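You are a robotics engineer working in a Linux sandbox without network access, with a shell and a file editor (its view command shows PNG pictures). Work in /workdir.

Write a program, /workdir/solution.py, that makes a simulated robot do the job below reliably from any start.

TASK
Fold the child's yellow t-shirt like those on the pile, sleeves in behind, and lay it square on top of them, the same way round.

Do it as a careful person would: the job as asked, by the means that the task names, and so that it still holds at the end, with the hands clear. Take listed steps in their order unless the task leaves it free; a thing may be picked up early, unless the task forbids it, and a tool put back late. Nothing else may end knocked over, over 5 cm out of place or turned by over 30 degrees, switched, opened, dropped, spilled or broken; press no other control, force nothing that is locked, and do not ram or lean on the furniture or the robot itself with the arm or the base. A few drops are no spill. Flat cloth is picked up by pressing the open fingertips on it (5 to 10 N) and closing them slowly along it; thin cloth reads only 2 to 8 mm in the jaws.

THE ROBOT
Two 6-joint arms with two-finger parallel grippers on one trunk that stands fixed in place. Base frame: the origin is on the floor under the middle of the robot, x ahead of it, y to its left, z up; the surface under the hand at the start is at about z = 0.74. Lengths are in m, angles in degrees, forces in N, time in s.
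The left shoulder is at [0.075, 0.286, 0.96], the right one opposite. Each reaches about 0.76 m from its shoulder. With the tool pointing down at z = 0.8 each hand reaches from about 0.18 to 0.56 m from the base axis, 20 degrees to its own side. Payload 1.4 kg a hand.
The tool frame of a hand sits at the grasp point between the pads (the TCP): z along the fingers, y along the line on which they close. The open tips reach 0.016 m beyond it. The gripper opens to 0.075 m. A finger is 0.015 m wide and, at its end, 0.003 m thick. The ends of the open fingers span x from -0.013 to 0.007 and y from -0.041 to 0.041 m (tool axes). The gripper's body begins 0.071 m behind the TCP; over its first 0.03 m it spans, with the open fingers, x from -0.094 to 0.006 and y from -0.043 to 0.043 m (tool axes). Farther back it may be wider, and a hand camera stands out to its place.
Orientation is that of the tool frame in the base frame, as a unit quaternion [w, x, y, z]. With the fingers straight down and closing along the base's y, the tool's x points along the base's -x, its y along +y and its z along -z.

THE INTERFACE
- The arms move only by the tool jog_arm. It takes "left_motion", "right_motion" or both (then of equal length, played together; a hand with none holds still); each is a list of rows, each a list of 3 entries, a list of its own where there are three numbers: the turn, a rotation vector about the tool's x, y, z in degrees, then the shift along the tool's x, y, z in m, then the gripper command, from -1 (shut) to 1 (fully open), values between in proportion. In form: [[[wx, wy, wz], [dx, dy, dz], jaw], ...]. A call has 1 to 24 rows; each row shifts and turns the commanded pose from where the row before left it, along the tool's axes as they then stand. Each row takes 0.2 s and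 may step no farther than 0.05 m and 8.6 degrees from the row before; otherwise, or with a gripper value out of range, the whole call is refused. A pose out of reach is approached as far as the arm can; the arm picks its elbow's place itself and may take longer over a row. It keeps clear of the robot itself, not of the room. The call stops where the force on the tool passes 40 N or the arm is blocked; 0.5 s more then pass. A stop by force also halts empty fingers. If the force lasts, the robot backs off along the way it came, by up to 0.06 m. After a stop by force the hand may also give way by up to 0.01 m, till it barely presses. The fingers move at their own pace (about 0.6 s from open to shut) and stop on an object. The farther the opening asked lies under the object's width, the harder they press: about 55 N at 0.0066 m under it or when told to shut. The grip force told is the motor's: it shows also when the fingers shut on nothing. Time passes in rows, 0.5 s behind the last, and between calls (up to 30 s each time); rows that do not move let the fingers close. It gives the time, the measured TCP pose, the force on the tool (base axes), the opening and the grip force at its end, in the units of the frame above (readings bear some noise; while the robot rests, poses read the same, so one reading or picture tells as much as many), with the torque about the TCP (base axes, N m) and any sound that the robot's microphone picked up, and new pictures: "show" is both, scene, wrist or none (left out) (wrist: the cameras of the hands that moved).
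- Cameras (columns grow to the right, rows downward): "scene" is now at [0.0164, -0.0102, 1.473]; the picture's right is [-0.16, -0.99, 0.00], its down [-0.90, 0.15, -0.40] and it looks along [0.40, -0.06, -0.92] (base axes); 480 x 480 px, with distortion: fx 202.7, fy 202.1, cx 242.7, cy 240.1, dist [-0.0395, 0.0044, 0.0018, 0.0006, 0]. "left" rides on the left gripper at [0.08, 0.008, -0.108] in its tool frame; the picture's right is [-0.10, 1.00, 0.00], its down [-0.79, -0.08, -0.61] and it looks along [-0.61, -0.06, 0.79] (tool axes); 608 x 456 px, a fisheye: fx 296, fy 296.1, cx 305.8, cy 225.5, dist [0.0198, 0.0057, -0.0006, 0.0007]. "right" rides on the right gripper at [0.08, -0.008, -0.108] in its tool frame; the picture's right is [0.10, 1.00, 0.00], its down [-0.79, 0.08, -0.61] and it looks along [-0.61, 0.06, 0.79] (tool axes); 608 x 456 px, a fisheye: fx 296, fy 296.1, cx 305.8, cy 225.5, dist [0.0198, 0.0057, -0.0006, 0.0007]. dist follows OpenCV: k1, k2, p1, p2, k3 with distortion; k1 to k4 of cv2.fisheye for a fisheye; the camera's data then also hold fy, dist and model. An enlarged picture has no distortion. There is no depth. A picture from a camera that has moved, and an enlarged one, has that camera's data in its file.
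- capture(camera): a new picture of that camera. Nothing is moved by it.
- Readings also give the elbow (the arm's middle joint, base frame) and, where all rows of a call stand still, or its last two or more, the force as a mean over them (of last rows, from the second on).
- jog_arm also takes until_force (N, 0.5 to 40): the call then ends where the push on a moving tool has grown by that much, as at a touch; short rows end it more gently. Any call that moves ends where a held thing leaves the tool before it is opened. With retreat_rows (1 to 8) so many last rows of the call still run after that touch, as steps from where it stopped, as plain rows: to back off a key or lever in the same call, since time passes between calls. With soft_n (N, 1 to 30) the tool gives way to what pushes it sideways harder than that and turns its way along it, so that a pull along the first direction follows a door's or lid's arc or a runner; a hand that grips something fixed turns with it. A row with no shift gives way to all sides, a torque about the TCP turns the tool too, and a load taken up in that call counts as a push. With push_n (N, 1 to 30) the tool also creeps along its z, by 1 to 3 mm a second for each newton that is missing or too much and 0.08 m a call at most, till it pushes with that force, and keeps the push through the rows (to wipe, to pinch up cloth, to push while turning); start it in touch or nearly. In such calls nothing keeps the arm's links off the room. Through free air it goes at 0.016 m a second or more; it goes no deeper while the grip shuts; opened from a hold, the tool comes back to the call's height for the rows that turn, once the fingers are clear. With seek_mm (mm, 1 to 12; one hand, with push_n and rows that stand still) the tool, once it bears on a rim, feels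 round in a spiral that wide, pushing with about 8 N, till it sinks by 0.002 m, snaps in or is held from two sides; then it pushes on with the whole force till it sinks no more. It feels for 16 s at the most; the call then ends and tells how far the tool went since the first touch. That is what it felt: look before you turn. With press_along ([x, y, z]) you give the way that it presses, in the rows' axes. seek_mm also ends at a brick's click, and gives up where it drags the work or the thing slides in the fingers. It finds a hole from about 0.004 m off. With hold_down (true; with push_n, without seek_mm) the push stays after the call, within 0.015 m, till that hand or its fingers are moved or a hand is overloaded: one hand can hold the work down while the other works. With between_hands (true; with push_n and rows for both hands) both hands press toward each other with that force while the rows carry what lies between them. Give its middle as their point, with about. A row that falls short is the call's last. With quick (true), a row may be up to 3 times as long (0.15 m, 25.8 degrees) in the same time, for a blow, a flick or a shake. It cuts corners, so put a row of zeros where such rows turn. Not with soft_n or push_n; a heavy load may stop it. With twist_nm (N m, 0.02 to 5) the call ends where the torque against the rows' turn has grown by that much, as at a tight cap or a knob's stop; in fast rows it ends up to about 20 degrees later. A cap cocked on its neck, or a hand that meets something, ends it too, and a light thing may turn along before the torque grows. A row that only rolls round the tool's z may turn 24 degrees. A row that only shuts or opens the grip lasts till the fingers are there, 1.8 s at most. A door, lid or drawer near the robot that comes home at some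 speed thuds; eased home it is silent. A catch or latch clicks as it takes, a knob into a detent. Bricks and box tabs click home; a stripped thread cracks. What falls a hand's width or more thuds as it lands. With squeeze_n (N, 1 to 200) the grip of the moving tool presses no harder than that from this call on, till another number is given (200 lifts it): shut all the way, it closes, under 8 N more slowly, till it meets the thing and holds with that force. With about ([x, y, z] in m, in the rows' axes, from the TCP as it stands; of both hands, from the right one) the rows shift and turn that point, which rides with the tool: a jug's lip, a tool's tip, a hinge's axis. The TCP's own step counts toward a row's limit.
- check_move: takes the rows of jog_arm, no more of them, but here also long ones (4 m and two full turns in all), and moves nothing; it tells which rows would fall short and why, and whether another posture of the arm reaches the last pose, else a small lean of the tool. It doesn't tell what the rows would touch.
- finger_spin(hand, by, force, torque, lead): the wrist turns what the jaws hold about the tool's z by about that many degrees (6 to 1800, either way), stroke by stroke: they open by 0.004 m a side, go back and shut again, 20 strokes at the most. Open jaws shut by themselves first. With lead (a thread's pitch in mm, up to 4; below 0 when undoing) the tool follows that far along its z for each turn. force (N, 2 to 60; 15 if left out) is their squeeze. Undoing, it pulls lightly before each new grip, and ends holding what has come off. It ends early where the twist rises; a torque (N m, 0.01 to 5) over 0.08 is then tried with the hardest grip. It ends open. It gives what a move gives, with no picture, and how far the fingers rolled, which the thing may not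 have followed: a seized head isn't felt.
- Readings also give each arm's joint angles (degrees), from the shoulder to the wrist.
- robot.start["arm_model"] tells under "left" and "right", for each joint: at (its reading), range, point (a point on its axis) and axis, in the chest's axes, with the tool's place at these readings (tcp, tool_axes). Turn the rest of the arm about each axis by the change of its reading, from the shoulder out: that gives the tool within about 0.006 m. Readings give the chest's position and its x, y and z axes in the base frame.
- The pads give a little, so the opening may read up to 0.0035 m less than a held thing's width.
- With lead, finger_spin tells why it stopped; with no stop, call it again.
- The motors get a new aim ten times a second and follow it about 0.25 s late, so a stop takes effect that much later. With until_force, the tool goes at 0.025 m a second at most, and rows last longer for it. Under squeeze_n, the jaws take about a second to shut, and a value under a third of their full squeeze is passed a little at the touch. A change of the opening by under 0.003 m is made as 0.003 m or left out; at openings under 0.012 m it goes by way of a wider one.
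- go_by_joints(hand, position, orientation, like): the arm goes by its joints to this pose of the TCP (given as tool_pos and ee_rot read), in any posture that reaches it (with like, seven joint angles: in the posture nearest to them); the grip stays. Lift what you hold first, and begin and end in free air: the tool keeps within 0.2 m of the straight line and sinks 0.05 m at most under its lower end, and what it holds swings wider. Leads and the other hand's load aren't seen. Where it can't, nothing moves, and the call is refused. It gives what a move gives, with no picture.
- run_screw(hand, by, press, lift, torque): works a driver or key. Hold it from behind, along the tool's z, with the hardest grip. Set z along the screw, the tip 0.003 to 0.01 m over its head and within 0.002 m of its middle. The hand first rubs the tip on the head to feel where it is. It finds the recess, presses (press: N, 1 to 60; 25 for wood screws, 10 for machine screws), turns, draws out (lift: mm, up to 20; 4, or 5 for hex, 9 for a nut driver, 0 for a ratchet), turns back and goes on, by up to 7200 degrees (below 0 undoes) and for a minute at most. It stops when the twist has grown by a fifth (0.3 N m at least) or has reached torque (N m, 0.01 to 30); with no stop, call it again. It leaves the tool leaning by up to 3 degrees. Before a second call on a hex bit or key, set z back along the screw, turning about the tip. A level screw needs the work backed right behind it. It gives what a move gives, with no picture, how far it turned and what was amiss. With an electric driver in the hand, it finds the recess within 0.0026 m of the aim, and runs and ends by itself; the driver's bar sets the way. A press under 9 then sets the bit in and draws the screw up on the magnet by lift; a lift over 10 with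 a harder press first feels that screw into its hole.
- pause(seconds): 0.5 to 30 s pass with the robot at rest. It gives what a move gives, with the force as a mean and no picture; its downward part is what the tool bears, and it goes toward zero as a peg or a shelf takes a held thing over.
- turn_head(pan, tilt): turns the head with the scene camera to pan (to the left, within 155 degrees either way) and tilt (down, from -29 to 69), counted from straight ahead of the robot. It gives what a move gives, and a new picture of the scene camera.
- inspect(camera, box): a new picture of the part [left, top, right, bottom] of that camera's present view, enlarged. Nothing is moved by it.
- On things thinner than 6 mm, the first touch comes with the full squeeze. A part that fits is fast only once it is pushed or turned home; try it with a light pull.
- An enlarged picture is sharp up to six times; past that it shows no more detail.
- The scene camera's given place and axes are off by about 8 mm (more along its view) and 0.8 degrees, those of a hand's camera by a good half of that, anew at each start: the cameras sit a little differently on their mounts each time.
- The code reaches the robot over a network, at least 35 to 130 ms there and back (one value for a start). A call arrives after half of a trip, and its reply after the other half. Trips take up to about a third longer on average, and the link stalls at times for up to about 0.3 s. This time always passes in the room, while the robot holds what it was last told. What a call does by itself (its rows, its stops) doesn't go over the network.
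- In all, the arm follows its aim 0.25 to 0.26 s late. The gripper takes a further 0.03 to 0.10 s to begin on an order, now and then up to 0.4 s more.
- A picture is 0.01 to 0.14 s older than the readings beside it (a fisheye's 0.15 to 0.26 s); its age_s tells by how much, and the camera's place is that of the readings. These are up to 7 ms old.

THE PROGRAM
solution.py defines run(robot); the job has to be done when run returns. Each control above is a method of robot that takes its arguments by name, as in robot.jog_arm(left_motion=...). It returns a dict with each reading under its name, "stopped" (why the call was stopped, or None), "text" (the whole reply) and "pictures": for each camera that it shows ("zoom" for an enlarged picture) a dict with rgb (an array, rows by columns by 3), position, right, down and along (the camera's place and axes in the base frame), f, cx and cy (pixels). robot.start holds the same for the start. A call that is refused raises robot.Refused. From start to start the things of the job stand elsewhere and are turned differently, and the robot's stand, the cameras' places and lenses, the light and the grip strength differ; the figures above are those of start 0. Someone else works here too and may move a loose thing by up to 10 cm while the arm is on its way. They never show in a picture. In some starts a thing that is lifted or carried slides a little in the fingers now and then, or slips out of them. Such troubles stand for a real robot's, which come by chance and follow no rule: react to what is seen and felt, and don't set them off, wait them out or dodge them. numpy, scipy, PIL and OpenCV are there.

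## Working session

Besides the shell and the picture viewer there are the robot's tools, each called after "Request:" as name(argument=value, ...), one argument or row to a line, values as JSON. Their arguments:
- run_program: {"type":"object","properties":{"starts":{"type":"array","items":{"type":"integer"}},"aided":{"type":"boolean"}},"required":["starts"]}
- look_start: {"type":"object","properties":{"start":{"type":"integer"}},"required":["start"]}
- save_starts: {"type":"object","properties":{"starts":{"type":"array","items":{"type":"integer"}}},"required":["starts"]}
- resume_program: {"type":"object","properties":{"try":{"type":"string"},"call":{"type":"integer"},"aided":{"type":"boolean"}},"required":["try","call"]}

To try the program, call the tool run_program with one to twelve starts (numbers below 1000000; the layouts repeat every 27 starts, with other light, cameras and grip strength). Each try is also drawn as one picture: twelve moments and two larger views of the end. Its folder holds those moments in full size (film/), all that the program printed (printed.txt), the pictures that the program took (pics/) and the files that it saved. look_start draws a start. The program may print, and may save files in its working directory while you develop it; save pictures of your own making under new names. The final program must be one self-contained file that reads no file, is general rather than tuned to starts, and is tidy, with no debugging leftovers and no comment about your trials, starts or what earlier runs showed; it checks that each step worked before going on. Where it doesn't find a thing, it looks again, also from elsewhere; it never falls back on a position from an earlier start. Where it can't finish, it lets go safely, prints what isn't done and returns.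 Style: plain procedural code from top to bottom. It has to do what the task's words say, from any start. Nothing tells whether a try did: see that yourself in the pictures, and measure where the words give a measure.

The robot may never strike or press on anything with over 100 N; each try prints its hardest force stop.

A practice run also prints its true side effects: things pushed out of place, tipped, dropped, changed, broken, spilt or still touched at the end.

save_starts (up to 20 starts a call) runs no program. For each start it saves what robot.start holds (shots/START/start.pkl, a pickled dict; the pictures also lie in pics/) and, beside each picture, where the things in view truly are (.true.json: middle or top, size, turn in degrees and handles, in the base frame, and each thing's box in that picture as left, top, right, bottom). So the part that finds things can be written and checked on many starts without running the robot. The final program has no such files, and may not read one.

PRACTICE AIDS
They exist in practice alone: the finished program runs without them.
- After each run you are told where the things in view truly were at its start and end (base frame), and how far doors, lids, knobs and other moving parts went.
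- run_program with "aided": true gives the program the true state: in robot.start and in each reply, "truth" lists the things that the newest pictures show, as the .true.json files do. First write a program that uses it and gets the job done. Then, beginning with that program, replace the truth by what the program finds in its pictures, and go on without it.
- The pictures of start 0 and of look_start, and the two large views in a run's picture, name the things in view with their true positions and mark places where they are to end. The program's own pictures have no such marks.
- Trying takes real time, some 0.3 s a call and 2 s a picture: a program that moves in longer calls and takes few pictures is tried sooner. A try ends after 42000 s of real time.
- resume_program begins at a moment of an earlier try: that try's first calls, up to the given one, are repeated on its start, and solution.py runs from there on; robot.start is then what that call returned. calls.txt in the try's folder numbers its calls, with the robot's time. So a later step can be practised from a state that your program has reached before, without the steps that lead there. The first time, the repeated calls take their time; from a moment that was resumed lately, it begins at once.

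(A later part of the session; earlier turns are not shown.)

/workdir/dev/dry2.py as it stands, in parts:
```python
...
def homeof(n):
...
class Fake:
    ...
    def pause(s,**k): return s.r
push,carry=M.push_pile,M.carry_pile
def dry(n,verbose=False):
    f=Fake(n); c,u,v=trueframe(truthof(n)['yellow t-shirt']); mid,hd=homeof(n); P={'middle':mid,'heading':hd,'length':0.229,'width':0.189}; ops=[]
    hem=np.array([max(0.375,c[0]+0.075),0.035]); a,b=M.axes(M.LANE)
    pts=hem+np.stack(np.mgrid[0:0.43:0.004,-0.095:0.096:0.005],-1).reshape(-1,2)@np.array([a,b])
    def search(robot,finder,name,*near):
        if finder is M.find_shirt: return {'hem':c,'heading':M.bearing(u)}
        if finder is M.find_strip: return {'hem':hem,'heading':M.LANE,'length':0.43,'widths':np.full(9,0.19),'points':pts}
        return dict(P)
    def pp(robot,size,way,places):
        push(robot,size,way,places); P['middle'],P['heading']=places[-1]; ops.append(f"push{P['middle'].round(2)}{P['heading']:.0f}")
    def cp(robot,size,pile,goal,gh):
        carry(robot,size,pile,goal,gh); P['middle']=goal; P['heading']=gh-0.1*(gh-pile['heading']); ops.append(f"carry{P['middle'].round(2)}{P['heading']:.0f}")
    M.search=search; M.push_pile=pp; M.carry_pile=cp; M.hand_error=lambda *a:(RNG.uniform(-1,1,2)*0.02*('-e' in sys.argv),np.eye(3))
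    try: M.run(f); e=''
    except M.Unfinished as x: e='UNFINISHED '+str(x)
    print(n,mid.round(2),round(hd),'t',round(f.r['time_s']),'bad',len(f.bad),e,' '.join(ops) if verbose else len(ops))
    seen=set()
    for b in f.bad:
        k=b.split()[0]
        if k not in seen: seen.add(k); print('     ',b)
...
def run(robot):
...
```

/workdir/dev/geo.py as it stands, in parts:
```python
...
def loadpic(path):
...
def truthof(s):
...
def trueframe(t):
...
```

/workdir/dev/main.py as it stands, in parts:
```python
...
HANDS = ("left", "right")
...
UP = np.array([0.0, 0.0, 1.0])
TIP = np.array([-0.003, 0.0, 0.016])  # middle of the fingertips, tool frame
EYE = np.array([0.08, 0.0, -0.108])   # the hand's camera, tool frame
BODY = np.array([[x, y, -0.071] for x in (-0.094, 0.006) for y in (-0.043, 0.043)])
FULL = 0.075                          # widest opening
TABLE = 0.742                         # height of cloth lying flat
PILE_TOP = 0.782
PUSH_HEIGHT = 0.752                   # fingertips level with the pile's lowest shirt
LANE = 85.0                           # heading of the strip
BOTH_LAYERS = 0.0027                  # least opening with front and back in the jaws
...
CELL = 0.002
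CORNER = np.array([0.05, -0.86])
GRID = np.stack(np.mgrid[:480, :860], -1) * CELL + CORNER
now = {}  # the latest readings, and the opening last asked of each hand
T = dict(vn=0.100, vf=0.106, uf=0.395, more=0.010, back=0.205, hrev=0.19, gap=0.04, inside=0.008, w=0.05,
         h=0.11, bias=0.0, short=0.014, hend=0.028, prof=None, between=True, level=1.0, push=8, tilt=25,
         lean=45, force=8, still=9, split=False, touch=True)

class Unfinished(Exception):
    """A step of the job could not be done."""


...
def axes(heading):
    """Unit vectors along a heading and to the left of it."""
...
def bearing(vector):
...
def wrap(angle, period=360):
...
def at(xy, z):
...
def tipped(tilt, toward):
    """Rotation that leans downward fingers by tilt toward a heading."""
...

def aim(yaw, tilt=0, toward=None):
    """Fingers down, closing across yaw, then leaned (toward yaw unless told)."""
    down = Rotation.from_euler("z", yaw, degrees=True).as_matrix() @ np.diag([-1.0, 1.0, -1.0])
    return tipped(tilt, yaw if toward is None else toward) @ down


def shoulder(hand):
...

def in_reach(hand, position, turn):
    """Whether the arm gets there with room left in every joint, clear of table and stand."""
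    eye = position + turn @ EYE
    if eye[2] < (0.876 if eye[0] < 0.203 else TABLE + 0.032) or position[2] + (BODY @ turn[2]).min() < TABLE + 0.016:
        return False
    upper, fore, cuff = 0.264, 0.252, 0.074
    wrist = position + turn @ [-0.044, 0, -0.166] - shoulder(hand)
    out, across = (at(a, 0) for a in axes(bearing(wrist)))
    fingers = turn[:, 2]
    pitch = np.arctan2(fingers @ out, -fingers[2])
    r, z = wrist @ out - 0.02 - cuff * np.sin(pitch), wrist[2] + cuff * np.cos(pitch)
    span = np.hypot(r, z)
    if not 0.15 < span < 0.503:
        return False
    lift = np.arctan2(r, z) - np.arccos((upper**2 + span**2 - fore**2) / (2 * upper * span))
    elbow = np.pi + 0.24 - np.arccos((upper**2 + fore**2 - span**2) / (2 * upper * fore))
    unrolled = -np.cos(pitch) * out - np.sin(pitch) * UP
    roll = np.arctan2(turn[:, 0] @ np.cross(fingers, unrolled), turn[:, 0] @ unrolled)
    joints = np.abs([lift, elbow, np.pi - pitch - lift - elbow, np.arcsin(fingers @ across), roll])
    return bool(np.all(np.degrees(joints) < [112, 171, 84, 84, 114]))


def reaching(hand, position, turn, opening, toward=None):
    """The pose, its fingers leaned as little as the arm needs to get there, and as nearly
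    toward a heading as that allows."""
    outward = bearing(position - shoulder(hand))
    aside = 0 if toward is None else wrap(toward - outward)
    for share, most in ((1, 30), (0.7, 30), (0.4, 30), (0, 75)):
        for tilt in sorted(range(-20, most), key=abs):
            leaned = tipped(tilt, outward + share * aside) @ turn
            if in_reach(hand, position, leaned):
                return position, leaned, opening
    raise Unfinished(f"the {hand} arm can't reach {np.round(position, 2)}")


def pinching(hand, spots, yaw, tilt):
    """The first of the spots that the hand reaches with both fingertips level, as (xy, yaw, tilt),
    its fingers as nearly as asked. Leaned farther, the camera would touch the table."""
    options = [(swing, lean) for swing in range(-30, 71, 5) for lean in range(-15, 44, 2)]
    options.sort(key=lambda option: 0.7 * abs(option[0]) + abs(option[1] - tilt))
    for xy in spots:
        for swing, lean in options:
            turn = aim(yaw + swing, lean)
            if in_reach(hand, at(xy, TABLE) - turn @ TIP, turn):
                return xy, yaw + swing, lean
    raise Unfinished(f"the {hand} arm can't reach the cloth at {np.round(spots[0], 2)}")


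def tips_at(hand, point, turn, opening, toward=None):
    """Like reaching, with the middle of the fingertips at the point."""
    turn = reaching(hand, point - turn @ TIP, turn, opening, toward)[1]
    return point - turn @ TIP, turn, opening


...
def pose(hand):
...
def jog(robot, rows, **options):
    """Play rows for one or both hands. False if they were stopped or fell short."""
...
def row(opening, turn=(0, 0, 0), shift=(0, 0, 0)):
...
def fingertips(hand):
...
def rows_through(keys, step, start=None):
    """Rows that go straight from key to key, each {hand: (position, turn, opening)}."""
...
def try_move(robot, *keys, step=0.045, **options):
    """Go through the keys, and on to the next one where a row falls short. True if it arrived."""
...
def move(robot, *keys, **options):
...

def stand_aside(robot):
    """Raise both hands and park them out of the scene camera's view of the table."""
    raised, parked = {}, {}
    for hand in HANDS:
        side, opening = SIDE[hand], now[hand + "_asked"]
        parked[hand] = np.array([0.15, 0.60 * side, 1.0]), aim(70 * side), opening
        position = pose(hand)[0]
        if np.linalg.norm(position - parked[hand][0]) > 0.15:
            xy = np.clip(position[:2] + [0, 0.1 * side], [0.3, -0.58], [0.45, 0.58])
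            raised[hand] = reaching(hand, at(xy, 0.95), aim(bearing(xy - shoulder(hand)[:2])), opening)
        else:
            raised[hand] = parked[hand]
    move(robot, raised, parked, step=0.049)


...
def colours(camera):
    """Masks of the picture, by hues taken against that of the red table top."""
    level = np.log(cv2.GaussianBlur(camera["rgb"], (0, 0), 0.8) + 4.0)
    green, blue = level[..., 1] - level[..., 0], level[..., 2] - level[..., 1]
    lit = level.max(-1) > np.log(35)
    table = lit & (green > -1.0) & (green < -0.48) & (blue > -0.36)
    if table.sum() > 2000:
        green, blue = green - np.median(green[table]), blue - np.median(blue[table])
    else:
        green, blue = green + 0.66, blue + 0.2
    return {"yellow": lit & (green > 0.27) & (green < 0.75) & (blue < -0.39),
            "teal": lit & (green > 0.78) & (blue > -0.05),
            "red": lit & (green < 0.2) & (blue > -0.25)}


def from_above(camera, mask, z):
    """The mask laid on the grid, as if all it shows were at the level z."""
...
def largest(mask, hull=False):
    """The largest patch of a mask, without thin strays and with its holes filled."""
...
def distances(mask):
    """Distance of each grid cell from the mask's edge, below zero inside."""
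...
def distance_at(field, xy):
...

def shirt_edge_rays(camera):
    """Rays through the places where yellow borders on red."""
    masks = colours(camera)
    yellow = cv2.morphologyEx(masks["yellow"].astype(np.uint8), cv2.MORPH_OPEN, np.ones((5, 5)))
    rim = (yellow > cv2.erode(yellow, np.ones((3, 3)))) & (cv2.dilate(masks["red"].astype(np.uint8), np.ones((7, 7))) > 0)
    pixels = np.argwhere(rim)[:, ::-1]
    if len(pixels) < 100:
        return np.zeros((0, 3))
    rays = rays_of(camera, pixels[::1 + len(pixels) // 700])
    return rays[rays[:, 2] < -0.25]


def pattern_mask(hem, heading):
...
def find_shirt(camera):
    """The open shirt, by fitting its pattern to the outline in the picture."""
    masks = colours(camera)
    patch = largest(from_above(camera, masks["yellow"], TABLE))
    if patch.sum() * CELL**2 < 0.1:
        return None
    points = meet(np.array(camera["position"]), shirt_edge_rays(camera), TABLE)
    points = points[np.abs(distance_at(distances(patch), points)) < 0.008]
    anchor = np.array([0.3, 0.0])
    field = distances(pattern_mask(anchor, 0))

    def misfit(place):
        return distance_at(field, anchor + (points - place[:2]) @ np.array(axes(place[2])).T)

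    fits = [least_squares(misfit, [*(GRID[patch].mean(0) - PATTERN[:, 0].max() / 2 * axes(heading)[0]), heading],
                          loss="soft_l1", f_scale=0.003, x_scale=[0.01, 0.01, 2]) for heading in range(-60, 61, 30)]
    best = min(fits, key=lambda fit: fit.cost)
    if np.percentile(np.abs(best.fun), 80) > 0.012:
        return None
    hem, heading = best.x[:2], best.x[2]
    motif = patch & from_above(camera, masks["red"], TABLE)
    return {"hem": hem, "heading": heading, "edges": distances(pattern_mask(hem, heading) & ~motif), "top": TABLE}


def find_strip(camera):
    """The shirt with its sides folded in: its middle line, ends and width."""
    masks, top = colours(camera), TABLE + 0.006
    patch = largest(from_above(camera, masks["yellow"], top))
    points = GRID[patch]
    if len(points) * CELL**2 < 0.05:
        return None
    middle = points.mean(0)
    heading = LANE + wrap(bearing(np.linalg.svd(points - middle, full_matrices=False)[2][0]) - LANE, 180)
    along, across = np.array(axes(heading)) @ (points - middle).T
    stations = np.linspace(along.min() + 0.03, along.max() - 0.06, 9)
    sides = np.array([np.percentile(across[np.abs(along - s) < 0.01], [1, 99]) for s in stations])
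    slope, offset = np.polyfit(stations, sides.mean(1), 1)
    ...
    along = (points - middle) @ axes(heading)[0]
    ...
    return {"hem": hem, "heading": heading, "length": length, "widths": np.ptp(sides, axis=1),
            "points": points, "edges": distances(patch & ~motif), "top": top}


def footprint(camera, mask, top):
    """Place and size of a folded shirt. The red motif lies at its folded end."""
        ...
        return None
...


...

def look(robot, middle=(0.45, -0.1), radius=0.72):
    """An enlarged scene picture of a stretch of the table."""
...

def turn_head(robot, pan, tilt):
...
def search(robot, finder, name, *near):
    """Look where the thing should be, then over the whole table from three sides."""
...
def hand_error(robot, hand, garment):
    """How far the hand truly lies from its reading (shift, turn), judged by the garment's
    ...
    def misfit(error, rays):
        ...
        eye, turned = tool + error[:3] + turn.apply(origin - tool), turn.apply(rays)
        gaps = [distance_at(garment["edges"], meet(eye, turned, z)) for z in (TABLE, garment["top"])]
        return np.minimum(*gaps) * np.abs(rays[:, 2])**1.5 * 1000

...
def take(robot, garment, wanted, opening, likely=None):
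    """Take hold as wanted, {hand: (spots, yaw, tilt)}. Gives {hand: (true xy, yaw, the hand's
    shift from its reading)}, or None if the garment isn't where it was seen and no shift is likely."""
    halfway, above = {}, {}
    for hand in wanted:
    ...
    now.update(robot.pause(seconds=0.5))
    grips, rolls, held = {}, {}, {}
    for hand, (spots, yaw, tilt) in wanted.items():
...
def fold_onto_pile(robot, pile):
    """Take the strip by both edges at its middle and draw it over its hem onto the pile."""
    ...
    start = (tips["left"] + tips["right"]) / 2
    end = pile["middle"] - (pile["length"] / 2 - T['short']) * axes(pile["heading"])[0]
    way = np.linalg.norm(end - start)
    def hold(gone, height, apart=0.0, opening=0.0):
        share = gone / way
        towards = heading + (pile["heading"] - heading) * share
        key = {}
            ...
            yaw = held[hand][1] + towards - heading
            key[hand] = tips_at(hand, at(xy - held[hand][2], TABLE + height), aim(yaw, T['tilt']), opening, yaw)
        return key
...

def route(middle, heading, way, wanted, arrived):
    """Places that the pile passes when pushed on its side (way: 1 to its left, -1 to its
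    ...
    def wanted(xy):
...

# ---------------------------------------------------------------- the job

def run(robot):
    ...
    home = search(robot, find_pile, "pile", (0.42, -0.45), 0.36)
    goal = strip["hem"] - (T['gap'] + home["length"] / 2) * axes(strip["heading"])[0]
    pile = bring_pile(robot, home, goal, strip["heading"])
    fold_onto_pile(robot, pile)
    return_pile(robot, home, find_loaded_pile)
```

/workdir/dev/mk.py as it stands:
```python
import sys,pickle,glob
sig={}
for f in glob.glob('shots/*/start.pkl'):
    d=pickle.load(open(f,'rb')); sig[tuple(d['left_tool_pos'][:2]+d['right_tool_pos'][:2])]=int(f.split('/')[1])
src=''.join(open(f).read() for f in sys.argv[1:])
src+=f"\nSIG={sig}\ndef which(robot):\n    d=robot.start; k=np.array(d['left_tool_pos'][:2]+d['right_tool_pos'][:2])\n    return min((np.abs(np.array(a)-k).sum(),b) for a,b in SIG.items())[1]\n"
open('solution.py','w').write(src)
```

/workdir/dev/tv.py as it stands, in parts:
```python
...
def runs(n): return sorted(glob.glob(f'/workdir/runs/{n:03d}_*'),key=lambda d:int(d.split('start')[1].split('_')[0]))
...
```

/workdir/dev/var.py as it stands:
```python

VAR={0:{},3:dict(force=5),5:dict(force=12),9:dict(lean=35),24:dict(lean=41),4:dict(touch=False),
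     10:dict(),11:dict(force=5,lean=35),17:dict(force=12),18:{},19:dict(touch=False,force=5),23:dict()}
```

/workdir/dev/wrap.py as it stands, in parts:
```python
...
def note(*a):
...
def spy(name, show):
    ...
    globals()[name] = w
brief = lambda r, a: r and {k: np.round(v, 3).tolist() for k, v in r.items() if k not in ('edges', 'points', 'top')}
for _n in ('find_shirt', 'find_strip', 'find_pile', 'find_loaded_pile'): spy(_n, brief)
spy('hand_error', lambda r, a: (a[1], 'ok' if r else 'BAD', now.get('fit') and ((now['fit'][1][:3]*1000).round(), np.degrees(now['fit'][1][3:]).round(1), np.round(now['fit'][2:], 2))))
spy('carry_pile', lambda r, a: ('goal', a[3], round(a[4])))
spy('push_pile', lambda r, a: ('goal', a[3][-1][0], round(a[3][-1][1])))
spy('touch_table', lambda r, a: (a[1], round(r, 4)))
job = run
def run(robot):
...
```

```bash
cd /workdir; cp dev/main.py dev/main_026.py; cat > /tmp/ed.py <<'E'
s=open('/workdir/dev/main.py').read()
def rep(a,b,n=1):
    global s
    assert s.count(a)>=1,a
    s=s.replace(a,b) if n==0 else s.replace(a,b,n)
def between(a,b,new):
    global s
    i=s.index(a); j=s.index(b,i); s=s[:i]+new+s[j:]
between('def in_reach(','def reaching(','''def in_reach(hand, position, turn):
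    """Whether the arm gets to each position with room left in every joint, clear of table and stand."""
    eye, fingers = position + turn @ EYE, turn[:, 2]
    clear = eye[..., 2] > np.where(eye[..., 0] < 0.203, 0.876, TABLE + 0.032)
    clear &= position[..., 2] + (BODY @ turn[2]).min() > TABLE + 0.016
    upper, fore, cuff = 0.264, 0.252, 0.074
    x, y, z = np.moveaxis(position + turn @ [-0.044, 0, -0.166] - shoulder(hand), -1, 0)
    r = np.hypot(x, y)
    out, across = np.stack([x / r, y / r, 0 * r], -1), np.stack([-y / r, x / r, 0 * r], -1)
    pitch = np.arctan2(out @ fingers, -fingers[2])
    r, z = r - 0.02 - cuff * np.sin(pitch), z + cuff * np.cos(pitch)
    span = np.clip(np.hypot(r, z), 0.15, 0.503)
    lift = np.arctan2(r, z) - np.arccos((upper**2 + span**2 - fore**2) / (2 * upper * span))
    elbow = np.pi + 0.24 - np.arccos((upper**2 + fore**2 - span**2) / (2 * upper * fore))
    unrolled = -np.cos(pitch)[..., None] * out - np.sin(pitch)[..., None] * UP
    roll = np.arctan2(unrolled @ turn[:, 1], unrolled @ turn[:, 0])
    joints = np.stack([lift, elbow, np.pi - pitch - lift - elbow, np.arcsin(across @ fingers), roll], -1)
    return clear & (span == np.hypot(r, z)) & np.all(np.abs(np.degrees(joints)) < [112, 171, 84, 84, 114], -1)


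''')
rep('''def aim(yaw, tilt=0, toward=None):
    """Fingers down, closing across yaw, then leaned (toward yaw unless told)."""
    down = Rotation.from_euler("z", yaw, degrees=True).as_matrix() @ np.diag([-1.0, 1.0, -1.0])
    return tipped(tilt, yaw if toward is None else toward) @ down
''','''def swung(yaw):
    return Rotation.from_euler("z", yaw, degrees=True).as_matrix()


def aim(yaw, tilt=0, toward=None):
    """Fingers down, closing across yaw, then leaned (toward yaw unless told)."""
    return tipped(tilt, yaw if toward is None else toward) @ swung(yaw) @ np.diag([-1.0, 1.0, -1.0])
''')
rep('''def stand_aside(robot):''','''def reach_over(robot, above):
    """From where the hands are parked, by way of a high pose with the wrists unrolled."""
    halfway = {}
    for hand, (position, _, opening) in above.items():
        outward = (position - shoulder(hand))[:2]
        halfway[hand] = reaching(hand, at(position[:2] - 0.4 * outward + [0.1, 0], 0.95), aim(bearing(outward)), opening)
    move(robot, halfway, above, step=0.049)
    now.update(robot.pause(seconds=0.5))


def stand_aside(robot):''')
between('    halfway, above = {}, {}','    grips, rolls, held','''    grips = {hand: pinching(hand, *wanted[hand]) for hand in wanted}
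    reach_over(robot, {hand: tips_at(hand, at(xy, TABLE + 0.08), aim(yaw, tilt), opening)
                       for hand, (xy, yaw, tilt) in grips.items()})
''')
rep('    grips, rolls, held = {}, {}, {}','    rolls, held = {}, {}')
rep('''    return {"yellow": lit & (green > 0.27) & (green < 0.75) & (blue < -0.39),
            "teal": lit & (green > 0.78) & (blue > -0.05),
            "red": lit & (green < 0.2) & (blue > -0.25)}''','''    yellow = lit & (green > 0.27) & (green < 0.75) & (blue < -0.39)
    teal = lit & (green > 0.78) & (blue > -0.05)
    either = cv2.morphologyEx((yellow | teal).astype(np.uint8), cv2.MORPH_CLOSE, np.ones((7, 7))) > 0
    return {"yellow": yellow, "teal": teal, "either": either, "red": lit & (green < 0.2) & (blue > -0.25)}''')
between('def shirt_edge_rays','    pixels = np.argwhere(rim)','''def edge_rays(camera, colour):
    """Rays through the places where a colour borders on red."""
    masks = colours(camera)
    cloth = cv2.morphologyEx(masks[colour].astype(np.uint8), cv2.MORPH_OPEN, np.ones((5, 5)))
    rim = (cloth > cv2.erode(cloth, np.ones((3, 3)))) & (cv2.dilate(masks["red"].astype(np.uint8), np.ones((7, 7))) > 0)
''')
rep('shirt_edge_rays(camera), TABLE)','edge_rays(camera, "yellow"), TABLE)')
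rep('shirt_edge_rays(camera)','edge_rays(camera, garment["colour"])')
rep('for z in (TABLE, garment["top"])]\n        return np.minimum(*gaps)','for z in garment["levels"]]\n        return np.min(gaps, 0)')
rep('''    return {"hem": hem, "heading": heading, "edges": distances(pattern_mask(hem, heading) & ~motif), "top": TABLE}''',
'''    return {"hem": hem, "heading": heading,
            "colour": "yellow", "edges": distances(pattern_mask(hem, heading) & ~motif), "levels": [TABLE]}''')
rep('''"points": points, "edges": distances(patch & ~motif), "top": top}''','''"points": points, "colour": "yellow", "edges": distances(patch & ~motif), "levels": [TABLE, top]}''')
between('def footprint(','def look(','''def footprint(camera, colour, top):
    """Place and size of a folded shirt. The red motif lies at its folded end."""
    masks = colours(camera)
    mask = masks[colour] & largest(masks["red"], hull=True)
    cloth = from_above(camera, mask, top)
    patch = largest(cloth, hull=True) & largest(from_above(camera, mask, top - 0.014), hull=True)
    points = GRID[patch]
    if not 0.03 < len(points) * CELL**2 < 0.075:
        return None
    dx, dy = np.gradient(cv2.GaussianBlur(patch.astype(float), (0, 0), 3))
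    square = np.angle(np.sum((dx + 1j * dy)**4), deg=True) / 4
    to_collar = bearing(GRID[patch & cloth].mean(0) - points.mean(0))
    heading = wrap(to_collar + wrap(square - to_collar, 90))
    frame = np.array(axes(heading))
    low, high = np.percentile(points @ frame.T, [0.5, 99.5], axis=0)
    length, width = high - low + 0.021  # the rounded edges lie outside the flat top
    return {"place": np.r_[(low + high) / 2 @ frame, heading], "length": length, "width": width,
            "colour": colour, "edges": distances(from_above(camera, mask, top - 0.008)), "levels": [top - 0.008]}


def find_pile(camera):
    return footprint(camera, "teal", PILE_TOP)


def find_loaded_pile(camera):
    return footprint(camera, "either", PILE_TOP + 0.008)


def find_free_table(camera):
    """Distances from the edge of the table top and from the yellow shirt, below zero where it is free."""
    masks = colours(camera)
    table = from_above(camera, largest(masks["red"], hull=True), TABLE)
    return distances(table & ~largest(from_above(camera, masks["yellow"], TABLE)))


''')
between('def route(middle','# ---------------------------------------------------------------- the job','''def slid(place, face, offset, length):
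    """Where a push leaves the pile. It slides square to the face pushed (given as the push's
    heading from the pile's own) and turns with the push's offset to the left of its middle."""
    turn = -offset * length / GYRATION**2
    chord = length * np.sinc(turn / (2 * np.pi)) * axes(place[..., 2] + face + np.degrees(turn) / 2)[0].T
    return place + np.stack([*chord.T, np.degrees(turn)], -1)


def contact(size, place, face, offset):
    """The point on the pile's face at which it is pushed."""
    along, across = axes(place[..., 2] + face)
    depth = np.where(face % 180, size["width"], size["length"]) / 2
    return place[..., :2] + np.moveaxis(offset * across - depth * along, 0, -1)


def pushers(undercuts):
    """Ways of holding a hand to push along the base's x, as (cost, hand, turn, opening), best first.
    With an undercut only the tips touch the pile, at its lowest shirt. Spread fingers keep its heading."""
    ways = []
    for hand in HANDS:
        for under in undercuts:
            for lean in (0, 20, -20, 38, -38):
                cost = 1 + (undercuts[0] - under + abs(lean)) / 150
                ways.append((cost, hand, tipped(lean, 90) @ aim(180, -under), 0 if lean else FULL))
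                if abs(lean) < 30 and under >= 0:
                    ways += [(cost + 0.3, hand, tipped(lean, 90) @ aim(yaw, under + 22, 0), 0) for yaw in (90, -90)]
    return sorted(ways, key=lambda way: way[0] - 3 * way[3])


def chart_pushers(ways, free):
    """For each spot of a coarse grid and each heading in steps of 10 degrees, a bit for each way
    in which it can be pushed from there."""
    spots = GRID[:350:10, :500:10]
    chart = np.zeros((*spots.shape[:2], 36), np.int64)
    for i in range(36):
        along = axes(10 * i)[0]
        room = distance_at(free, (spots - 0.04 * along).reshape(-1, 2)).reshape(spots.shape[:2]) < -0.015
        room &= (spots - 0.13 * along)[..., 0] > 0.19
        tips = np.dstack([spots - 0.015 * along, np.full(room.shape, PUSH_HEIGHT)])
        for bit, (_, hand, turn, _) in enumerate(ways):
            turn = swung(10 * i) @ turn
            chart[..., i] |= (room & in_reach(hand, tips - turn @ TIP, turn)).astype(np.int64) << bit
    return chart


def plan_push(size, start, goal, misfit, allowed, ways, chart):
    """The first of the cheapest series of pushes that ends near the goal: (way, face, offset, length)."""
    face, share, length = np.meshgrid([0, 90, 180, 270], np.linspace(-1, 1, 9), np.r_[0:0.05:0.005, 0.05:0.26:0.01],
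                                      indexing="ij")
    offset = share * (np.where(face % 180, size["length"], size["width"]) / 2 - 0.035)
    base, stray = np.array([(way[0], 0.3 if way[3] else 0.1) for way in ways]).T
    places, costs, best = start[None], np.zeros(1), (np.inf, None)
    for depth in range(6):
        after = slid(places[:, None, None, None], face, offset, length)
        cells = np.round((contact(size, after, face, offset) - CORNER) / (10 * CELL)).astype(int)
        cells = np.clip(cells, 0, np.array(chart.shape[:2]) - 1)
        bits = chart[cells[..., 0], cells[..., 1], np.round((after[..., 2] + face) / 10).astype(int) % 36]
        bits = np.bitwise_and.accumulate(bits * (allowed(after) | (length < 0.03)), -1)
        parent, *push = np.nonzero(bits * allowed(after) * (length > 0))
        if not len(parent):
            break
        bits, places, push = bits[(parent, *push)], after[(parent, *push)], tuple(push)
        way = np.log2(bits & -bits).astype(int)
        costs = costs[parent] + base[way] + (length[push] / stray[way])**2
        firsts = firsts[parent] if depth else np.c_[way, face[push], offset[push], length[push]]
        totals = costs + 2 * misfit(places)**2
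        best = min(best, (totals.min(), tuple(firsts[totals.argmin()])))
        steps = (places - goal) / [0.015, 0.015, 6]
        order = np.argsort(costs + 0.15 * np.linalg.norm(steps, axis=1))
        order = order[np.sort(np.unique(np.round(steps[order]) @ [1e6, 1e3, 1], return_index=True)[1])[:1200]]
        places, costs, firsts = places[order], costs[order], firsts[order]
        if costs.min() + 1 > best[0]:
            break
    if best[1] is None:
        raise Unfinished("there is no way to push the pile")
    return ways[int(best[1][0])], *best[1][1:]


def push_pile(robot, size, pile, way, face, offset, length, likely):
    """Make one push. False if the pile isn't where it was seen and no error of the hand is likely."""
    _, hand, turn, opening = way
    shift, skew = np.zeros(2), np.eye(3)

    def key(gone, height):
        place = slid(pile["place"], face, offset, max(gone, 0))
        xy = contact(size, place, face, offset * (0.75 if opening else 1)) + (min(gone, 0) - T['touch']) * axes(place[2] + face)[0]
        return {hand: tips_at(hand, at(xy - shift, height), skew.T @ swung(place[2] + face) @ turn, opening)}

    reach_over(robot, key(-0.03, TABLE + 0.09))
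    error = hand_error(robot, hand, pile) or likely
    if error:
        shift, skew = error
        move(robot, key(-0.035, TABLE + 0.06), key(-0.035, TABLE + 0.015), key(-0.025, PUSH_HEIGHT), step=0.03)
        # Each stage starts from the measured pose, which takes up the arm's lag.
        stops = [-0.01, *np.linspace(0, length - 0.008, 2 + int(length / 0.1))[1:], length]
        for begin, end in zip([-0.025] + stops, stops):
            height = min(fingertips(hand)[2], PUSH_HEIGHT)
            keys = [key(gone, height) for gone in np.linspace(begin, end, 3 + int((end - begin) / 0.015))[1:]]
            if not jog(robot, rows_through(keys, 0.03), push_n=1, press_along=(-pose(hand)[1][2]).tolist()):
                break
        position, turn = pose(hand)
        back = -axes(slid(pile["place"], face, offset, end)[2] + face)[0]
        move(robot, *[{hand: reaching(hand, position + at(0.03 * back, up), turn, opening)} for up in (0.012, 0.11)])
    stand_aside(robot)
    return bool(error)


def look_at_pile(robot, finder, expected):
    pile = search(robot, finder, "pile", expected[:2], 0.3)
    if finder is find_loaded_pile:
        pile["place"][2] = expected[2] + wrap(pile["place"][2] - expected[2], 90)
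    return pile


def slide_pile(robot, size, pile, finder, goal, misfit, hem):
    """Push the pile, looking after each push, till its misfit is below one. Gives where it then lies."""
    ways = pushers((25, 15) if finder is find_loaded_pile else (20, 0, -15))
    free = find_free_table(look(robot))
    chart = chart_pushers(ways, free)

    def allowed(places):
        x = places[..., 0]
        return (x > min(goal[0], pile["place"][0]) - 0.025) & ((hem - places[..., :2]) @ axes(LANE)[0] > 0.155)

    likely = None
    for count in range(14):
        if misfit(pile["place"]) < 1 + 0.1 * max(count - 5, 0):
            return pile
        way, *push = plan_push(size, pile["place"], goal, misfit, allowed, ways, chart)
        pushed = push_pile(robot, size, pile, way, *push, likely)
        likely = None if pushed else (np.zeros(2), np.eye(3))
        pile = look_at_pile(robot, finder, slid(pile["place"], *push) if pushed else pile["place"])
    raise Unfinished("the pile doesn't come to its place")


def bring_pile(robot, home, strip):
    """Bring the pile into the strip's line, its collar end a little below the hem."""
    along, across = axes(strip["heading"])
    goal = np.r_[strip["hem"] - (T['gap'] + home["length"] / 2) * along, strip["heading"]]

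    def misfit(places):
        off = places - goal
        aside = off[..., :2] @ across + np.radians(off[..., 2]) * home["length"] / 2
        return np.linalg.norm([off[..., :2] @ along / 0.02, aside / 0.008, off[..., 2] / 6], axis=0)

    return slide_pile(robot, home, home, find_pile, goal, misfit, strip["hem"])


def return_pile(robot, home, pile, finder):
    """Slide the pile back to where it stood, the same way round."""
    def misfit(places):
        return np.linalg.norm((places - home["place"]) / [0.022, 0.022, 16], axis=-1)

    slide_pile(robot, home, look_at_pile(robot, finder, pile["place"]), finder, home["place"], misfit, np.array([0.4, 0.2]))


''')
between('    goal = strip["hem"] - (T[\'gap\'] + home["length"] / 2) * axes(strip["heading"])[0]\n    pile = bring','    return_pile(robot, home, find_l','    pile = bring_pile(robot, home, strip)\n    fold_onto_pile(robot, pile)\n')
rep('return_pile(robot, home, find_loaded_pile)','return_pile(robot, home, pile, find_loaded_pile)')
rep('pile["middle"] - (pile["length"] / 2 - T[\'short\']) * axes(pile["heading"])[0]','pile["place"][:2] - (pile["length"] / 2 - T[\'short\']) * axes(pile["place"][2])[0]')
rep('(pile["heading"] - heading) * share','(pile["place"][2] - heading) * share')
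rep('PUSH_HEIGHT = 0.752 ','PUSH_HEIGHT = 0.748 ')
rep('LANE = 85.0 ','GYRATION = 0.089                      # radius at which the table\'s friction holds the pile\nLANE = 85.0 ')
between('T = dict(','class Unfinished','''T = dict(vn=0.100, vf=0.106, uf=0.395, more=0.010, back=0.205, hrev=0.19, gap=0.07, inside=0.002, w=0.05,
         h=0.085, bias=0.0, short=0.014, hend=0.028, prof=None, level=1.0, push=8, tilt=25, touch=0.004)


''')
rep('''    chord = length * np.sinc(turn / (2 * np.pi)) * axes(place[..., 2] + face + np.degrees(turn) / 2)[0].T
    return place + np.stack([*chord.T, np.degrees(turn)], -1)''','''    x, y = length * np.sinc(turn / (2 * np.pi)) * axes(place[..., 2] + face + np.degrees(turn) / 2)[0]
    return place + np.stack(np.broadcast_arrays(x, y, np.degrees(turn)), -1)''')
open('/workdir/dev/main.py','w').write(s)
E
python3 /tmp/ed.py; cat > dev/plan.py <<'E'
# planner-only simulation with noise
import sys,time; sys.path.insert(0,'/workdir/dev')
import numpy as np, main as M
from dry2 import homeof
from geo import truthof,trueframe
np.set_printoptions(precision=3,suppress=True,linewidth=200)
noise=float(sys.argv[1]); rng=np.random.default_rng(int(noise*100)); tot=[]
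charts={}
def sim(n):
    c,u,v=trueframe(truthof(n)['yellow t-shirt']); mid,hd=homeof(n)
    hem=np.array([max(0.375,c[0]+0.075),0.035])+rng.normal(0,0.012,2)*noise; lane=M.LANE+rng.normal(0,3)*noise
    P={'place':np.r_[mid,hd],'length':0.229,'width':0.189}; home=dict(P); ops=[]; st={'strip':True}
    a,b=M.axes(lane); d=M.GRID-hem
    strip=(d@a>0)&(d@a<0.43)&(abs(d@b)<0.095); table=(M.GRID[...,0]>c[0]-0.03)&(M.GRID[...,1]>mid[1]-0.2)
    M.look=lambda *a:None; M.find_free_table=lambda _:M.distances(table&~strip if st['strip'] else table)
    M.search=lambda *a:{'place':P['place']+rng.normal(0,1,3)*[0.001,0.001,0.5]*noise}
    def push(robot,size,pile,way,face,offset,length,likely):
        e=rng.normal(0,1,4)*noise
        L=max(length+0.004*e[0],0)
        p=M.slid(P['place'],face,offset+(0 if way[3] else 0.005*e[1]*np.exp(L*8)),L)
        if way[3]: p[2]+=2*e[2]
        p[:2]+=(0.001+0.05*L)*e[3]*M.axes(p[2]+face)[1]; P['place']=p
        f=way[2][:,2]; ops.append(f"{way[1][0]}{'F' if way[2][0,0]>0.5 else 'S'}{'w' if way[3] else ''}({np.degrees(np.arcsin(f[0])):.0f},{np.degrees(np.arcsin(f[1])):.0f})@{face:.0f}/{offset*100:.0f}/{length*100:.1f}>{p[0]*100:.0f},{p[1]*100:.0f},{p[2]:.0f}"); return True
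    M.push_pile=push; t=time.time(); k=0
    try:
        pile=M.bring_pile(None,home,{'hem':hem,'heading':lane}); k=len(ops); ops.append('\n      |'); st['strip']=False
        M.return_pile(None,home,pile,M.find_loaded_pile)
    except M.Unfinished as e: ops.append('UNFINISHED '+str(e))
    tot.append((k,len(ops)-k-1))
    print(n,home['place'].round(2),k,len(ops)-k-1,f'{time.time()-t:.0f}s',' '.join(ops) if '-v' in sys.argv or 'UNF' in ops[-1] else '')
for n in [int(a) for a in sys.argv[2:] if a[0]!='-'] or range(27): sim(n)
print(np.mean(tot,0),np.max(tot,0))
E
timeout 570 python3 dev/plan.py 0 -v 0 10 12 17 18 21 23 11
```

```text
Traceback (most recent call last):
  File "/workdir/dev/plan.py", line 4, in <module>
    from dry2 import homeof
  File "/workdir/dev/dry2.py", line 41, in <module>
    push,carry=M.push_pile,M.carry_pile
                           ^^^^^^^^^^^^
AttributeError: module 'main' has no attribute 'carry_pile'
```

```bash
cd /workdir; python3 - <<'E'
s=open('dev/dry2.py').read()
s=s.replace("push,carry=M.push_pile,M.carry_pile","push=M.push_pile")
i=s.index("def dry(n"); j=s.index("    try: M.run(f)")
s=s[:i]+'''def dry(n,verbose=False):
    f=Fake(n); c,u,v=trueframe(truthof(n)['yellow t-shirt']); mid,hd=homeof(n); P={'place':np.r_[mid,hd],'length':0.229,'width':0.189}; ops=[]
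    hem=np.array([max(0.375,c[0]+0.075),0.035]); a,b=M.axes(M.LANE); d=M.GRID-hem
    pts=hem+np.stack(np.mgrid[0:0.43:0.004,-0.095:0.096:0.005],-1).reshape(-1,2)@np.array([a,b])
    strip=(d@a>0)&(d@a<0.43)&(abs(d@b)<0.095); table=(M.GRID[...,0]>c[0]-0.03)&(M.GRID[...,1]>mid[1]-0.2); st=[]
    M.look=lambda *a:None; M.find_free_table=lambda _:M.distances(table if st else table&~strip)
    def search(robot,finder,name,*near):
        if finder is M.find_shirt: return {'hem':c,'heading':M.bearing(u)}
        if finder is M.find_strip: return {'hem':hem,'heading':M.LANE,'length':0.43,'widths':np.full(9,0.19),'points':pts}
        if finder is M.find_loaded_pile: st.append(1)
        return dict(P,place=P['place'].copy())
    def pp(robot,size,pile,way,face,offset,length,likely):
        push(robot,size,pile,way,face,offset,length,likely); P['place']=M.slid(P['place'],face,offset,length); ops.append(f"{way[1][0]}{P['place'].round(2)}"); return True
    M.search=search; M.push_pile=pp; M.hand_error=lambda *a:(RNG.uniform(-1,1,2)*0.02*('-e' in sys.argv),Rot.from_rotvec(RNG.uniform(-1,1,3)*0.06*('-e' in sys.argv)).as_matrix())
'''+s[j:]
open('dev/dry2.py','w').write(s)
E
timeout 570 python3 dev/plan.py 0 -v 0 10 12 17 18 21 23 11
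```

```text
0 [ 0.41 -0.52 10.  ] 2 4 3s rFw(0,0)@90/2/24.0>44,-29,-25 rFw(-15,0)@90/-8/19.0>36,-15,85 
      | rFw(15,-0)@180/-4/10.0>37,-24,117 rFw(25,-0)@180/6/15.0>36,-39,52 rFw(25,-0)@270/8/9.0>40,-46,1 rFw(25,-0)@270/-2/6.0>41,-52,9
10 [  0.55  -0.33 -21.  ] 4 4 6s rFw(0,0)@270/-6/3.0>55,-36,-8 rF(-15,-19)@90/-8/11.0>50,-26,55 rFw(-15,0)@90/-2/14.0>38,-20,75 rFw(20,-0)@0/-3/5.0>39,-15,86 
      | rFw(25,-0)@0/3/8.0>40,-8,69 rFw(25,-0)@270/8/3.5>43,-9,49 rFw(25,-0)@270/2/23.0>55,-29,16 rF(15,36)@270/8/5.0>56,-34,-13
12 [  0.32  -0.52 -14.  ] 5 3 3s rFw(20,-0)@90/0/13.0>35,-39,-14 rFw(20,-0)@90/-2/9.0>36,-30,-1 rFw(20,-0)@90/-8/8.0>34,-23,45 rFw(20,-0)@0/-4/9.0>38,-15,74 rFw(-15,0)@90/-8/2.0>36,-15,85 
      | rFw(25,-0)@180/0/16.0>35,-31,85 rFw(25,-0)@180/6/11.0>30,-40,38 rFw(25,-0)@270/6/12.0>32,-51,-14
17 [ 0.53 -0.51  8.  ] 3 4 4s rF(-15,-19)@90/-2/11.0>50,-40,24 rFw(-15,0)@90/-2/25.0>34,-22,60 rFw(20,-0)@0/-4/8.0>36,-15,86 
      | rFw(25,-0)@180/-3/17.0>40,-31,122 rFw(25,-0)@180/4/15.0>42,-45,74 rFw(25,-0)@0/6/10.0>48,-37,31 rFw(25,-0)@270/2/15.0>53,-51,9
18 [  0.53  -0.52 -20.  ] 4 4 6s rF(-15,-36)@90/-8/8.0>53,-44,26 rFw(-15,0)@90/4/10.0>51,-35,-3 rFw(-15,0)@90/-4/20.0>42,-17,55 rFw(-15,0)@90/-6/7.0>36,-15,85 
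      | rFw(25,-0)@180/-3/21.0>42,-34,130 rFw(15,-0)@180/4/19.0>45,-52,69 rFw(25,-0)@0/6/10.0>52,-45,26 rF(25,18)@270/8/7.0>52,-52,-14
21 [ 0.33 -0.38  7.  ] 6 3 4s rFw(20,-0)@270/8/5.0>33,-43,-22 rFw(20,-0)@90/-2/13.0>35,-30,-3 rFw(20,-0)@90/-6/4.0>35,-26,14 rFw(20,-0)@90/-8/5.0>33,-22,43 rFw(20,-0)@180/-3/1.0>32,-23,45 rFw(20,-0)@0/-6/9.0>36,-15,84 
      | rFw(15,-0)@180/0/10.0>35,-25,84 rFw(25,-0)@180/6/9.0>31,-33,45 rFw(25,-0)@270/8/6.0>34,-38,11
23 [ 0.37 -0.26 10.  ] 3 2 2s rFw(20,-0)@90/-8/5.0>35,-22,39 rFw(20,-0)@0/-6/8.0>39,-15,73 rFw(0,0)@90/-6/3.0>36,-15,86 
      | rF(15,19)@180/6/7.0>34,-21,56 rFw(25,-0)@270/8/7.0>38,-27,16
11 [ 0.41 -0.58 20.  ] 3 3 3s rFw(-15,0)@90/2/25.0>41,-33,-16 rFw(0,0)@90/-8/15.0>34,-21,70 rFw(20,-0)@0/-3/6.0>36,-15,83 
      | rFw(15,-0)@180/-3/18.0>40,-33,122 rFw(15,-0)@180/4/22.0>38,-53,51 rS(37,0)@270/8/6.0>42,-58,16
[3.75  3.375] [6 4]
```

```bash
cd /workdir; (timeout 570 python3 dev/plan.py 1 > /tmp/p1.txt &) ; timeout 570 python3 dev/dry2.py -e | cut -c1-170; cat /tmp/p1.txt | cut -c1-400
```

```text
0 [ 0.41 -0.52] 10 t 177 bad 0  6
1 [ 0.37 -0.4 ] -3 t 166 bad 0  6
2 [ 0.43 -0.46] 29 t 168 bad 1  6
      68 stand_aside/push_pile right [ 0.489 -0.418  0.908] [ -8.  58.  37.  88. 104. -27.] 0.506
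3 [ 0.35 -0.46] 3 t 182 bad 0  7
4 [ 0.42 -0.44] -15 t 143 bad 0 UNFINISHED the right arm can't reach [ 0.26 -0.21  0.76] 4
5 [ 0.44 -0.39] 25 t 166 bad 3  6
      65 stand_aside/push_pile right [ 0.485 -0.37   0.901] [ -0.  57.  43.  88. 105. -33.] 0.499
6 [ 0.36 -0.46] -11 t 167 bad 0  6
7 [ 0.39 -0.47] 2 t 156 bad 0 UNFINISHED the right arm can't reach [ 0.27 -0.27  0.76] 5
8 [ 0.35 -0.42] 11 t 180 bad 0  7
9 [ 0.39 -0.41] -4 t 156 bad 0  5
10 [ 0.55 -0.33] -21 t 139 bad 0 UNFINISHED the right arm can't reach [ 0.33 -0.18  0.76] 4
11 [ 0.41 -0.58] 20 t 173 bad 0  6
12 [ 0.32 -0.52] -14 t 196 bad 0  8
13 [ 0.42 -0.44] -11 t 169 bad 7  6
      23 stand_aside/push_pile right [ 0.442 -0.511  0.903] [-35.  57.  40.  88.  82.  32.] 0.503
      72 stand_aside/push_pile right [ 0.484 -0.35   0.899] [  2.  56.  44.  89. 102. -42.] 0.498
14 [ 0.43 -0.3 ] 3 t 154 bad 0  5
15 [ 0.38 -0.51] -7 t 200 bad 0  8
16 [ 0.44 -0.54] -4 t 189 bad 0  7
17 [ 0.53 -0.51] 8 t 192 bad 0  7
18 [ 0.53 -0.52] -20 t 181 bad 3 UNFINISHED the right arm can't reach [ 0.4  -0.47  0.76] 6
      75 stand_aside/push_pile right [ 0.495 -0.446  0.909] [-12.  59.  33.  88.  97. -38.] 0.509
19 [ 0.54 -0.35] 25 t 109 bad 2 UNFINISHED the right arm can't reach [ 0.3  -0.2   0.76] 2
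      3 pinch/take right [0.267 0.18  0.808] [62. 79. 17. 81. 89. 61.] 0.516
20 [ 0.37 -0.46] -5 t 183 bad 0  7
21 [ 0.33 -0.38] 7 t 210 bad 0  9
22 [ 0.36 -0.42] -23 t 157 bad 0  5
23 [ 0.37 -0.26] 10 t 148 bad 0  5
24 [ 0.41 -0.44] -24 t 156 bad 0 UNFINISHED the right arm can't reach [ 0.29 -0.23  0.76] 5
25 [ 0.38 -0.39] -23 t 120 bad 0 UNFINISHED the left arm can't reach [0.42 0.01 0.82] 3
26 [ 0.47 -0.47] -25 t 188 bad 5  7
      75 stand_aside/push_pile right [ 0.499 -0.329  0.903] [  5.  58.  40.  89. 103. -41.] 0.503
```

```bash
cd /workdir; sleep 20; cat /tmp/p1.txt | cut -c1-400
```

```text
0 [ 0.41 -0.52 10.  ] 5 4 4s 
1 [ 0.37 -0.4  -3.  ] 4 3 3s 
2 [ 0.43 -0.46 29.  ] 4 3 3s 
3 [ 0.35 -0.46  3.  ] 8 3 5s 
4 [  0.42  -0.44 -15.  ] 3 3 3s 
5 [ 0.44 -0.39 25.  ] 3 3 2s 
6 [  0.36  -0.46 -11.  ] 9 5 4s 
7 [ 0.39 -0.47  2.  ] 7 5 3s 
8 [ 0.35 -0.42 11.  ] 9 3 3s 
9 [ 0.39 -0.41 -4.  ] 4 4 4s 
10 [  0.55  -0.33 -21.  ] 5 6 9s 
11 [ 0.41 -0.58 20.  ] 3 5 5s 
12 [  0.32  -0.52 -14.  ] 8 3 4s 
13 [  0.42  -0.44 -11.  ] 3 3 3s 
14 [ 0.43 -0.3   3.  ] 2 3 2s 
15 [ 0.38 -0.51 -7.  ] 3 5 4s 
16 [ 0.44 -0.54 -4.  ] 4 5 4s 
17 [ 0.53 -0.51  8.  ] 3 5 6s 
18 [  0.53  -0.52 -20.  ] 4 5 8s 
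19 [ 0.54 -0.35 25.  ] 3 11 14s 
20 [ 0.37 -0.46 -5.  ] 4 4 3s 
21 [ 0.33 -0.38  7.  ] 5 3 4s 
22 [  0.36  -0.42 -23.  ] 4 3 3s 
23 [ 0.37 -0.26 10.  ] 3 3 3s 
24 [  0.41  -0.44 -24.  ] 4 4 2s 
25 [  0.38  -0.39 -23.  ] 2 6 3s 
26 [  0.47  -0.47 -25.  ] 5 3 4s 
[4.481 4.185] [ 9 11]
```

```bash
cd /workdir; cat > /tmp/h.py <<'E'
s=open('/workdir/dev/main.py').read()
def rep(a,b,n=1):
    global s
    assert s.count(a)>=1,a
    s=s.replace(a,b) if n==0 else s.replace(a,b,n)
def between(a,b,new):
    global s
    i=s.index(a); j=s.index(b,i); s=s[:i]+new+s[j:]
def done(): open('/workdir/dev/main.py','w').write(s)
E
cp /tmp/h.py dev/h.py; cat > /tmp/ed.py <<'E'
exec(open('/workdir/dev/h.py').read())
rep('def in_reach(hand, position, turn):','def in_reach(hand, position, turn, most_roll=114):')
rep('[112, 171, 84, 84, 114]','[112, 171, 84, 84, most_roll]')
rep('in_reach(hand, tips - turn @ TIP, turn))','in_reach(hand, tips - turn @ TIP, turn, 104))')
between('def reaching(','def pinching(','''def reaching(hand, position, turn, opening, toward=None, most=75):
    """The pose, its fingers leaned as little as the arm needs to get there, and as nearly
    toward a heading as that allows. Where no lean helps, the arm will go as far as it can."""
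    outward = bearing(position - shoulder(hand))
    aside = 0 if toward is None else wrap(toward - outward)
    for share, limit in ((1, 30), (0.7, 30), (0.4, 30), (0, most))[3 * (toward is None):]:
        for tilt in sorted(range(-20, limit), key=abs):
            leaned = tipped(tilt, outward + share * aside) @ turn
            if in_reach(hand, position, leaned):
                return position, leaned, opening
    return position, turn, opening


''')
between('def tips_at(','# ------','''def tips_at(hand, point, turn, opening, **limits):
    """Like reaching, with the middle of the fingertips at the point."""
    turn = reaching(hand, point - turn @ TIP, turn, opening, **limits)[1]
    return point - turn @ TIP, turn, opening


''')
rep("aim(yaw, T['tilt']), opening, yaw)","aim(yaw, T['tilt']), opening, toward=yaw)")
rep("@ turn, opening)}\n\n    reach_over","@ turn, opening, most=20)}\n\n    reach_over")
rep("turn, opening)} for up in (0.012, 0.11)]","turn, opening, most=20)} for up in (0.012, 0.11)]")
rep("(length[push] / stray[way])**2","(length[push] / stray[way])**2 + np.abs(length * offset)[push] * 60")
rep("(25, 15) if finder is find_loaded_pile else","(25, 15) if finder is find_loaded_pile or T.get('loaded') else")
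done()
E
python3 /tmp/ed.py; cat > dev/x1.py <<'E'

def run(robot):
    now.update(robot.start, left_asked=FULL, right_asked=FULL)
    turn_head(robot, 0, 60)
    stand_aside(robot)
    shirt = search(robot, find_shirt, "shirt")
    a, b = axes(shirt["heading"]); xy = shirt["hem"] + 0.18 * a - 0.12 * b
    take(robot, shirt, {"left": ([xy, xy + 0.03 * b, xy + 0.06 * b], -40, 10)}, 0.05, likely=(np.zeros(2)))
    x = [reaching("left", at(xy + 0.08 * b, 0.84), aim(-30), 0), reaching("left", np.array([0.48, 0.2, 0.86]), aim(0), 0), reaching("left", np.array([0.48, 0.36, 0.78]), aim(0), 0)]
    try_move(robot, *[{"left": k} for k in x], step=0.049)
    jog(robot, {"left": [row(0.04)]})
    stand_aside(robot)
    home = search(robot, find_pile, "pile", (0.42, -0.45), 0.36)
    pile = bring_pile(robot, home, {"hem": np.array([max(0.375, shirt["hem"][0] + 0.075), 0.035]), "heading": LANE})
    note('BROUGHT'); T['loaded'] = True
    return_pile(robot, home, pile, find_pile)

E
python3 - <<'E'
s=open('/workdir/dev/wrap.py').read()
i=s.index("spy('carry_pile'"); j=s.index("job = run")
s=s[:i]+'''def _pp(r, a):
    size, pile, way, face, offset, length = a[1:7]; f = way[2][:, 2]
    now['last'] = pile['place'].copy(), face, offset, length
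    return r, f"{way[1][0]}{'F' if way[2][0,0]>0.5 else 'S'}{'w' if way[3] else ''}({np.degrees(np.arcsin(f[0])):.0f},{np.degrees(np.arcsin(f[1])):.0f})@{face:.0f}/{offset*100:.0f}/{length*100:.1f}"
spy('push_pile', _pp)
def _lp(r, a):
    if 'last' not in now: return r['place']
    p, face, off, L = now.pop('last'); want = slid(p, face, off, L); e = r['place'] - want
    return r['place'], 'err n,t,deg', (np.array(axes(want[2] + face)) @ e[:2] * 1000).round(), round(e[2], 1)
spy('look_at_pile', _lp)
'''+s[j:]
s=s.replace("('edges', 'points', 'top')","('edges', 'points', 'levels', 'colour')")
open('/workdir/dev/wrap.py','w').write(s)
E
echo "VAR={}" > dev/var.py
timeout 500 python3 dev/dry2.py -e 4 7 10 18 19 24 25 | cut -c1-150
cat > /tmp/t.py <<'E'
import sys; sys.path.insert(0,'/workdir/dev')
from tv import *; import main as M
from dry2 import homeof
for d in runs(26)+runs(25):
    n=int(d.split('start')[1]); z=sorted(glob.glob(d+'/pics/*zoom.png'))
    for f in z[:4]:
        p=M.find_pile(loadpic(f))
        if p:
            m,h=homeof(n); print(n,((p['place'][:2]-m)*1000).round(),round(p['place'][2]-h,1),round(p['length'],3),round(p['width'],3),end=' | '); break
E
python3 /tmp/t.py; python3 dev/mk.py dev/main.py dev/x1.py dev/var.py dev/wrap.py
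```

```text
4 [ 0.42 -0.44] -15 t 156 bad 6  5
      68 stand_aside/push_pile right [ 0.501 -0.357  0.893] [  3.  60.  39.  88. 108. -41.] 0.503
7 [ 0.39 -0.47] 2 t 181 bad 0  7
10 [ 0.55 -0.33] -21 t 203 bad 1  8
      71 stand_aside/push_pile right [ 0.406 -0.02   0.912] [ 44.  57.  38.  88.  96. -34.] 0.505
18 [ 0.53 -0.52] -20 t 220 bad 0  9
19 [ 0.54 -0.35] 25 t 157 bad 0  5
24 [ 0.41 -0.44] -24 t 174 bad 1  6
      75 stand_aside/push_pile right [ 0.473 -0.358  0.908] [ -0.  54.  46.  88. 102. -27.] 0.496
25 [ 0.38 -0.39] -23 t 149 bad 0  5
0 [-2.  2.] -0.2 0.223 0.186 | 3 [1. 3.] 0.1 0.227 0.19 | 4 [-14. -14.] -0.9 0.227 0.194 | 5 [-5. -0.] -0.1 0.231 0.191 | 9 [-0. -3.] 0.5 0.228 0.191 | 10 [-18.   9.] -0.5 0.218 0.191 | 11 [-12. -15.] -0.3 0.234 0.192 | 17 [-1. 25.] 0.6 0.223 0.185 | 18 [ -2. -24.] -0.2 0.231 0.199 | 19 [ -5. -18.] -1.8 0.232 0.193 | 23 [-16.   5.] -0.0 0.225 0.189 | 24 [  5. -21.] 0.2 0.233 0.2 | 0 [-1.  3.] -0.1 0.221 0.186 | 3 [1. 3.] 0.6 0.225 0.188 | 5 [-5. -1.] -0.5 0.227 0.191 | 9 [-1. -2.] 0.9 0.225 0.192 | 10 [-18.  10.] -0.7 0.214 0.191 | 11 [-13. -14.] -0.7 0.23 0.192 | 14 [ -9. -10.] 0.2 0.223 0.193 | 17 [-0. 26.] 0.9 0.217 0.185 | 18 [ -2. -24.] 0.9 0.229 0.199 | 19 [ -5. -17.] -1.9 0.231 0.195 | 23 [-17.   6.] -0.3 0.224 0.19 | 24 [  6. -21.] -0.5 0.232 0.2 | 
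```

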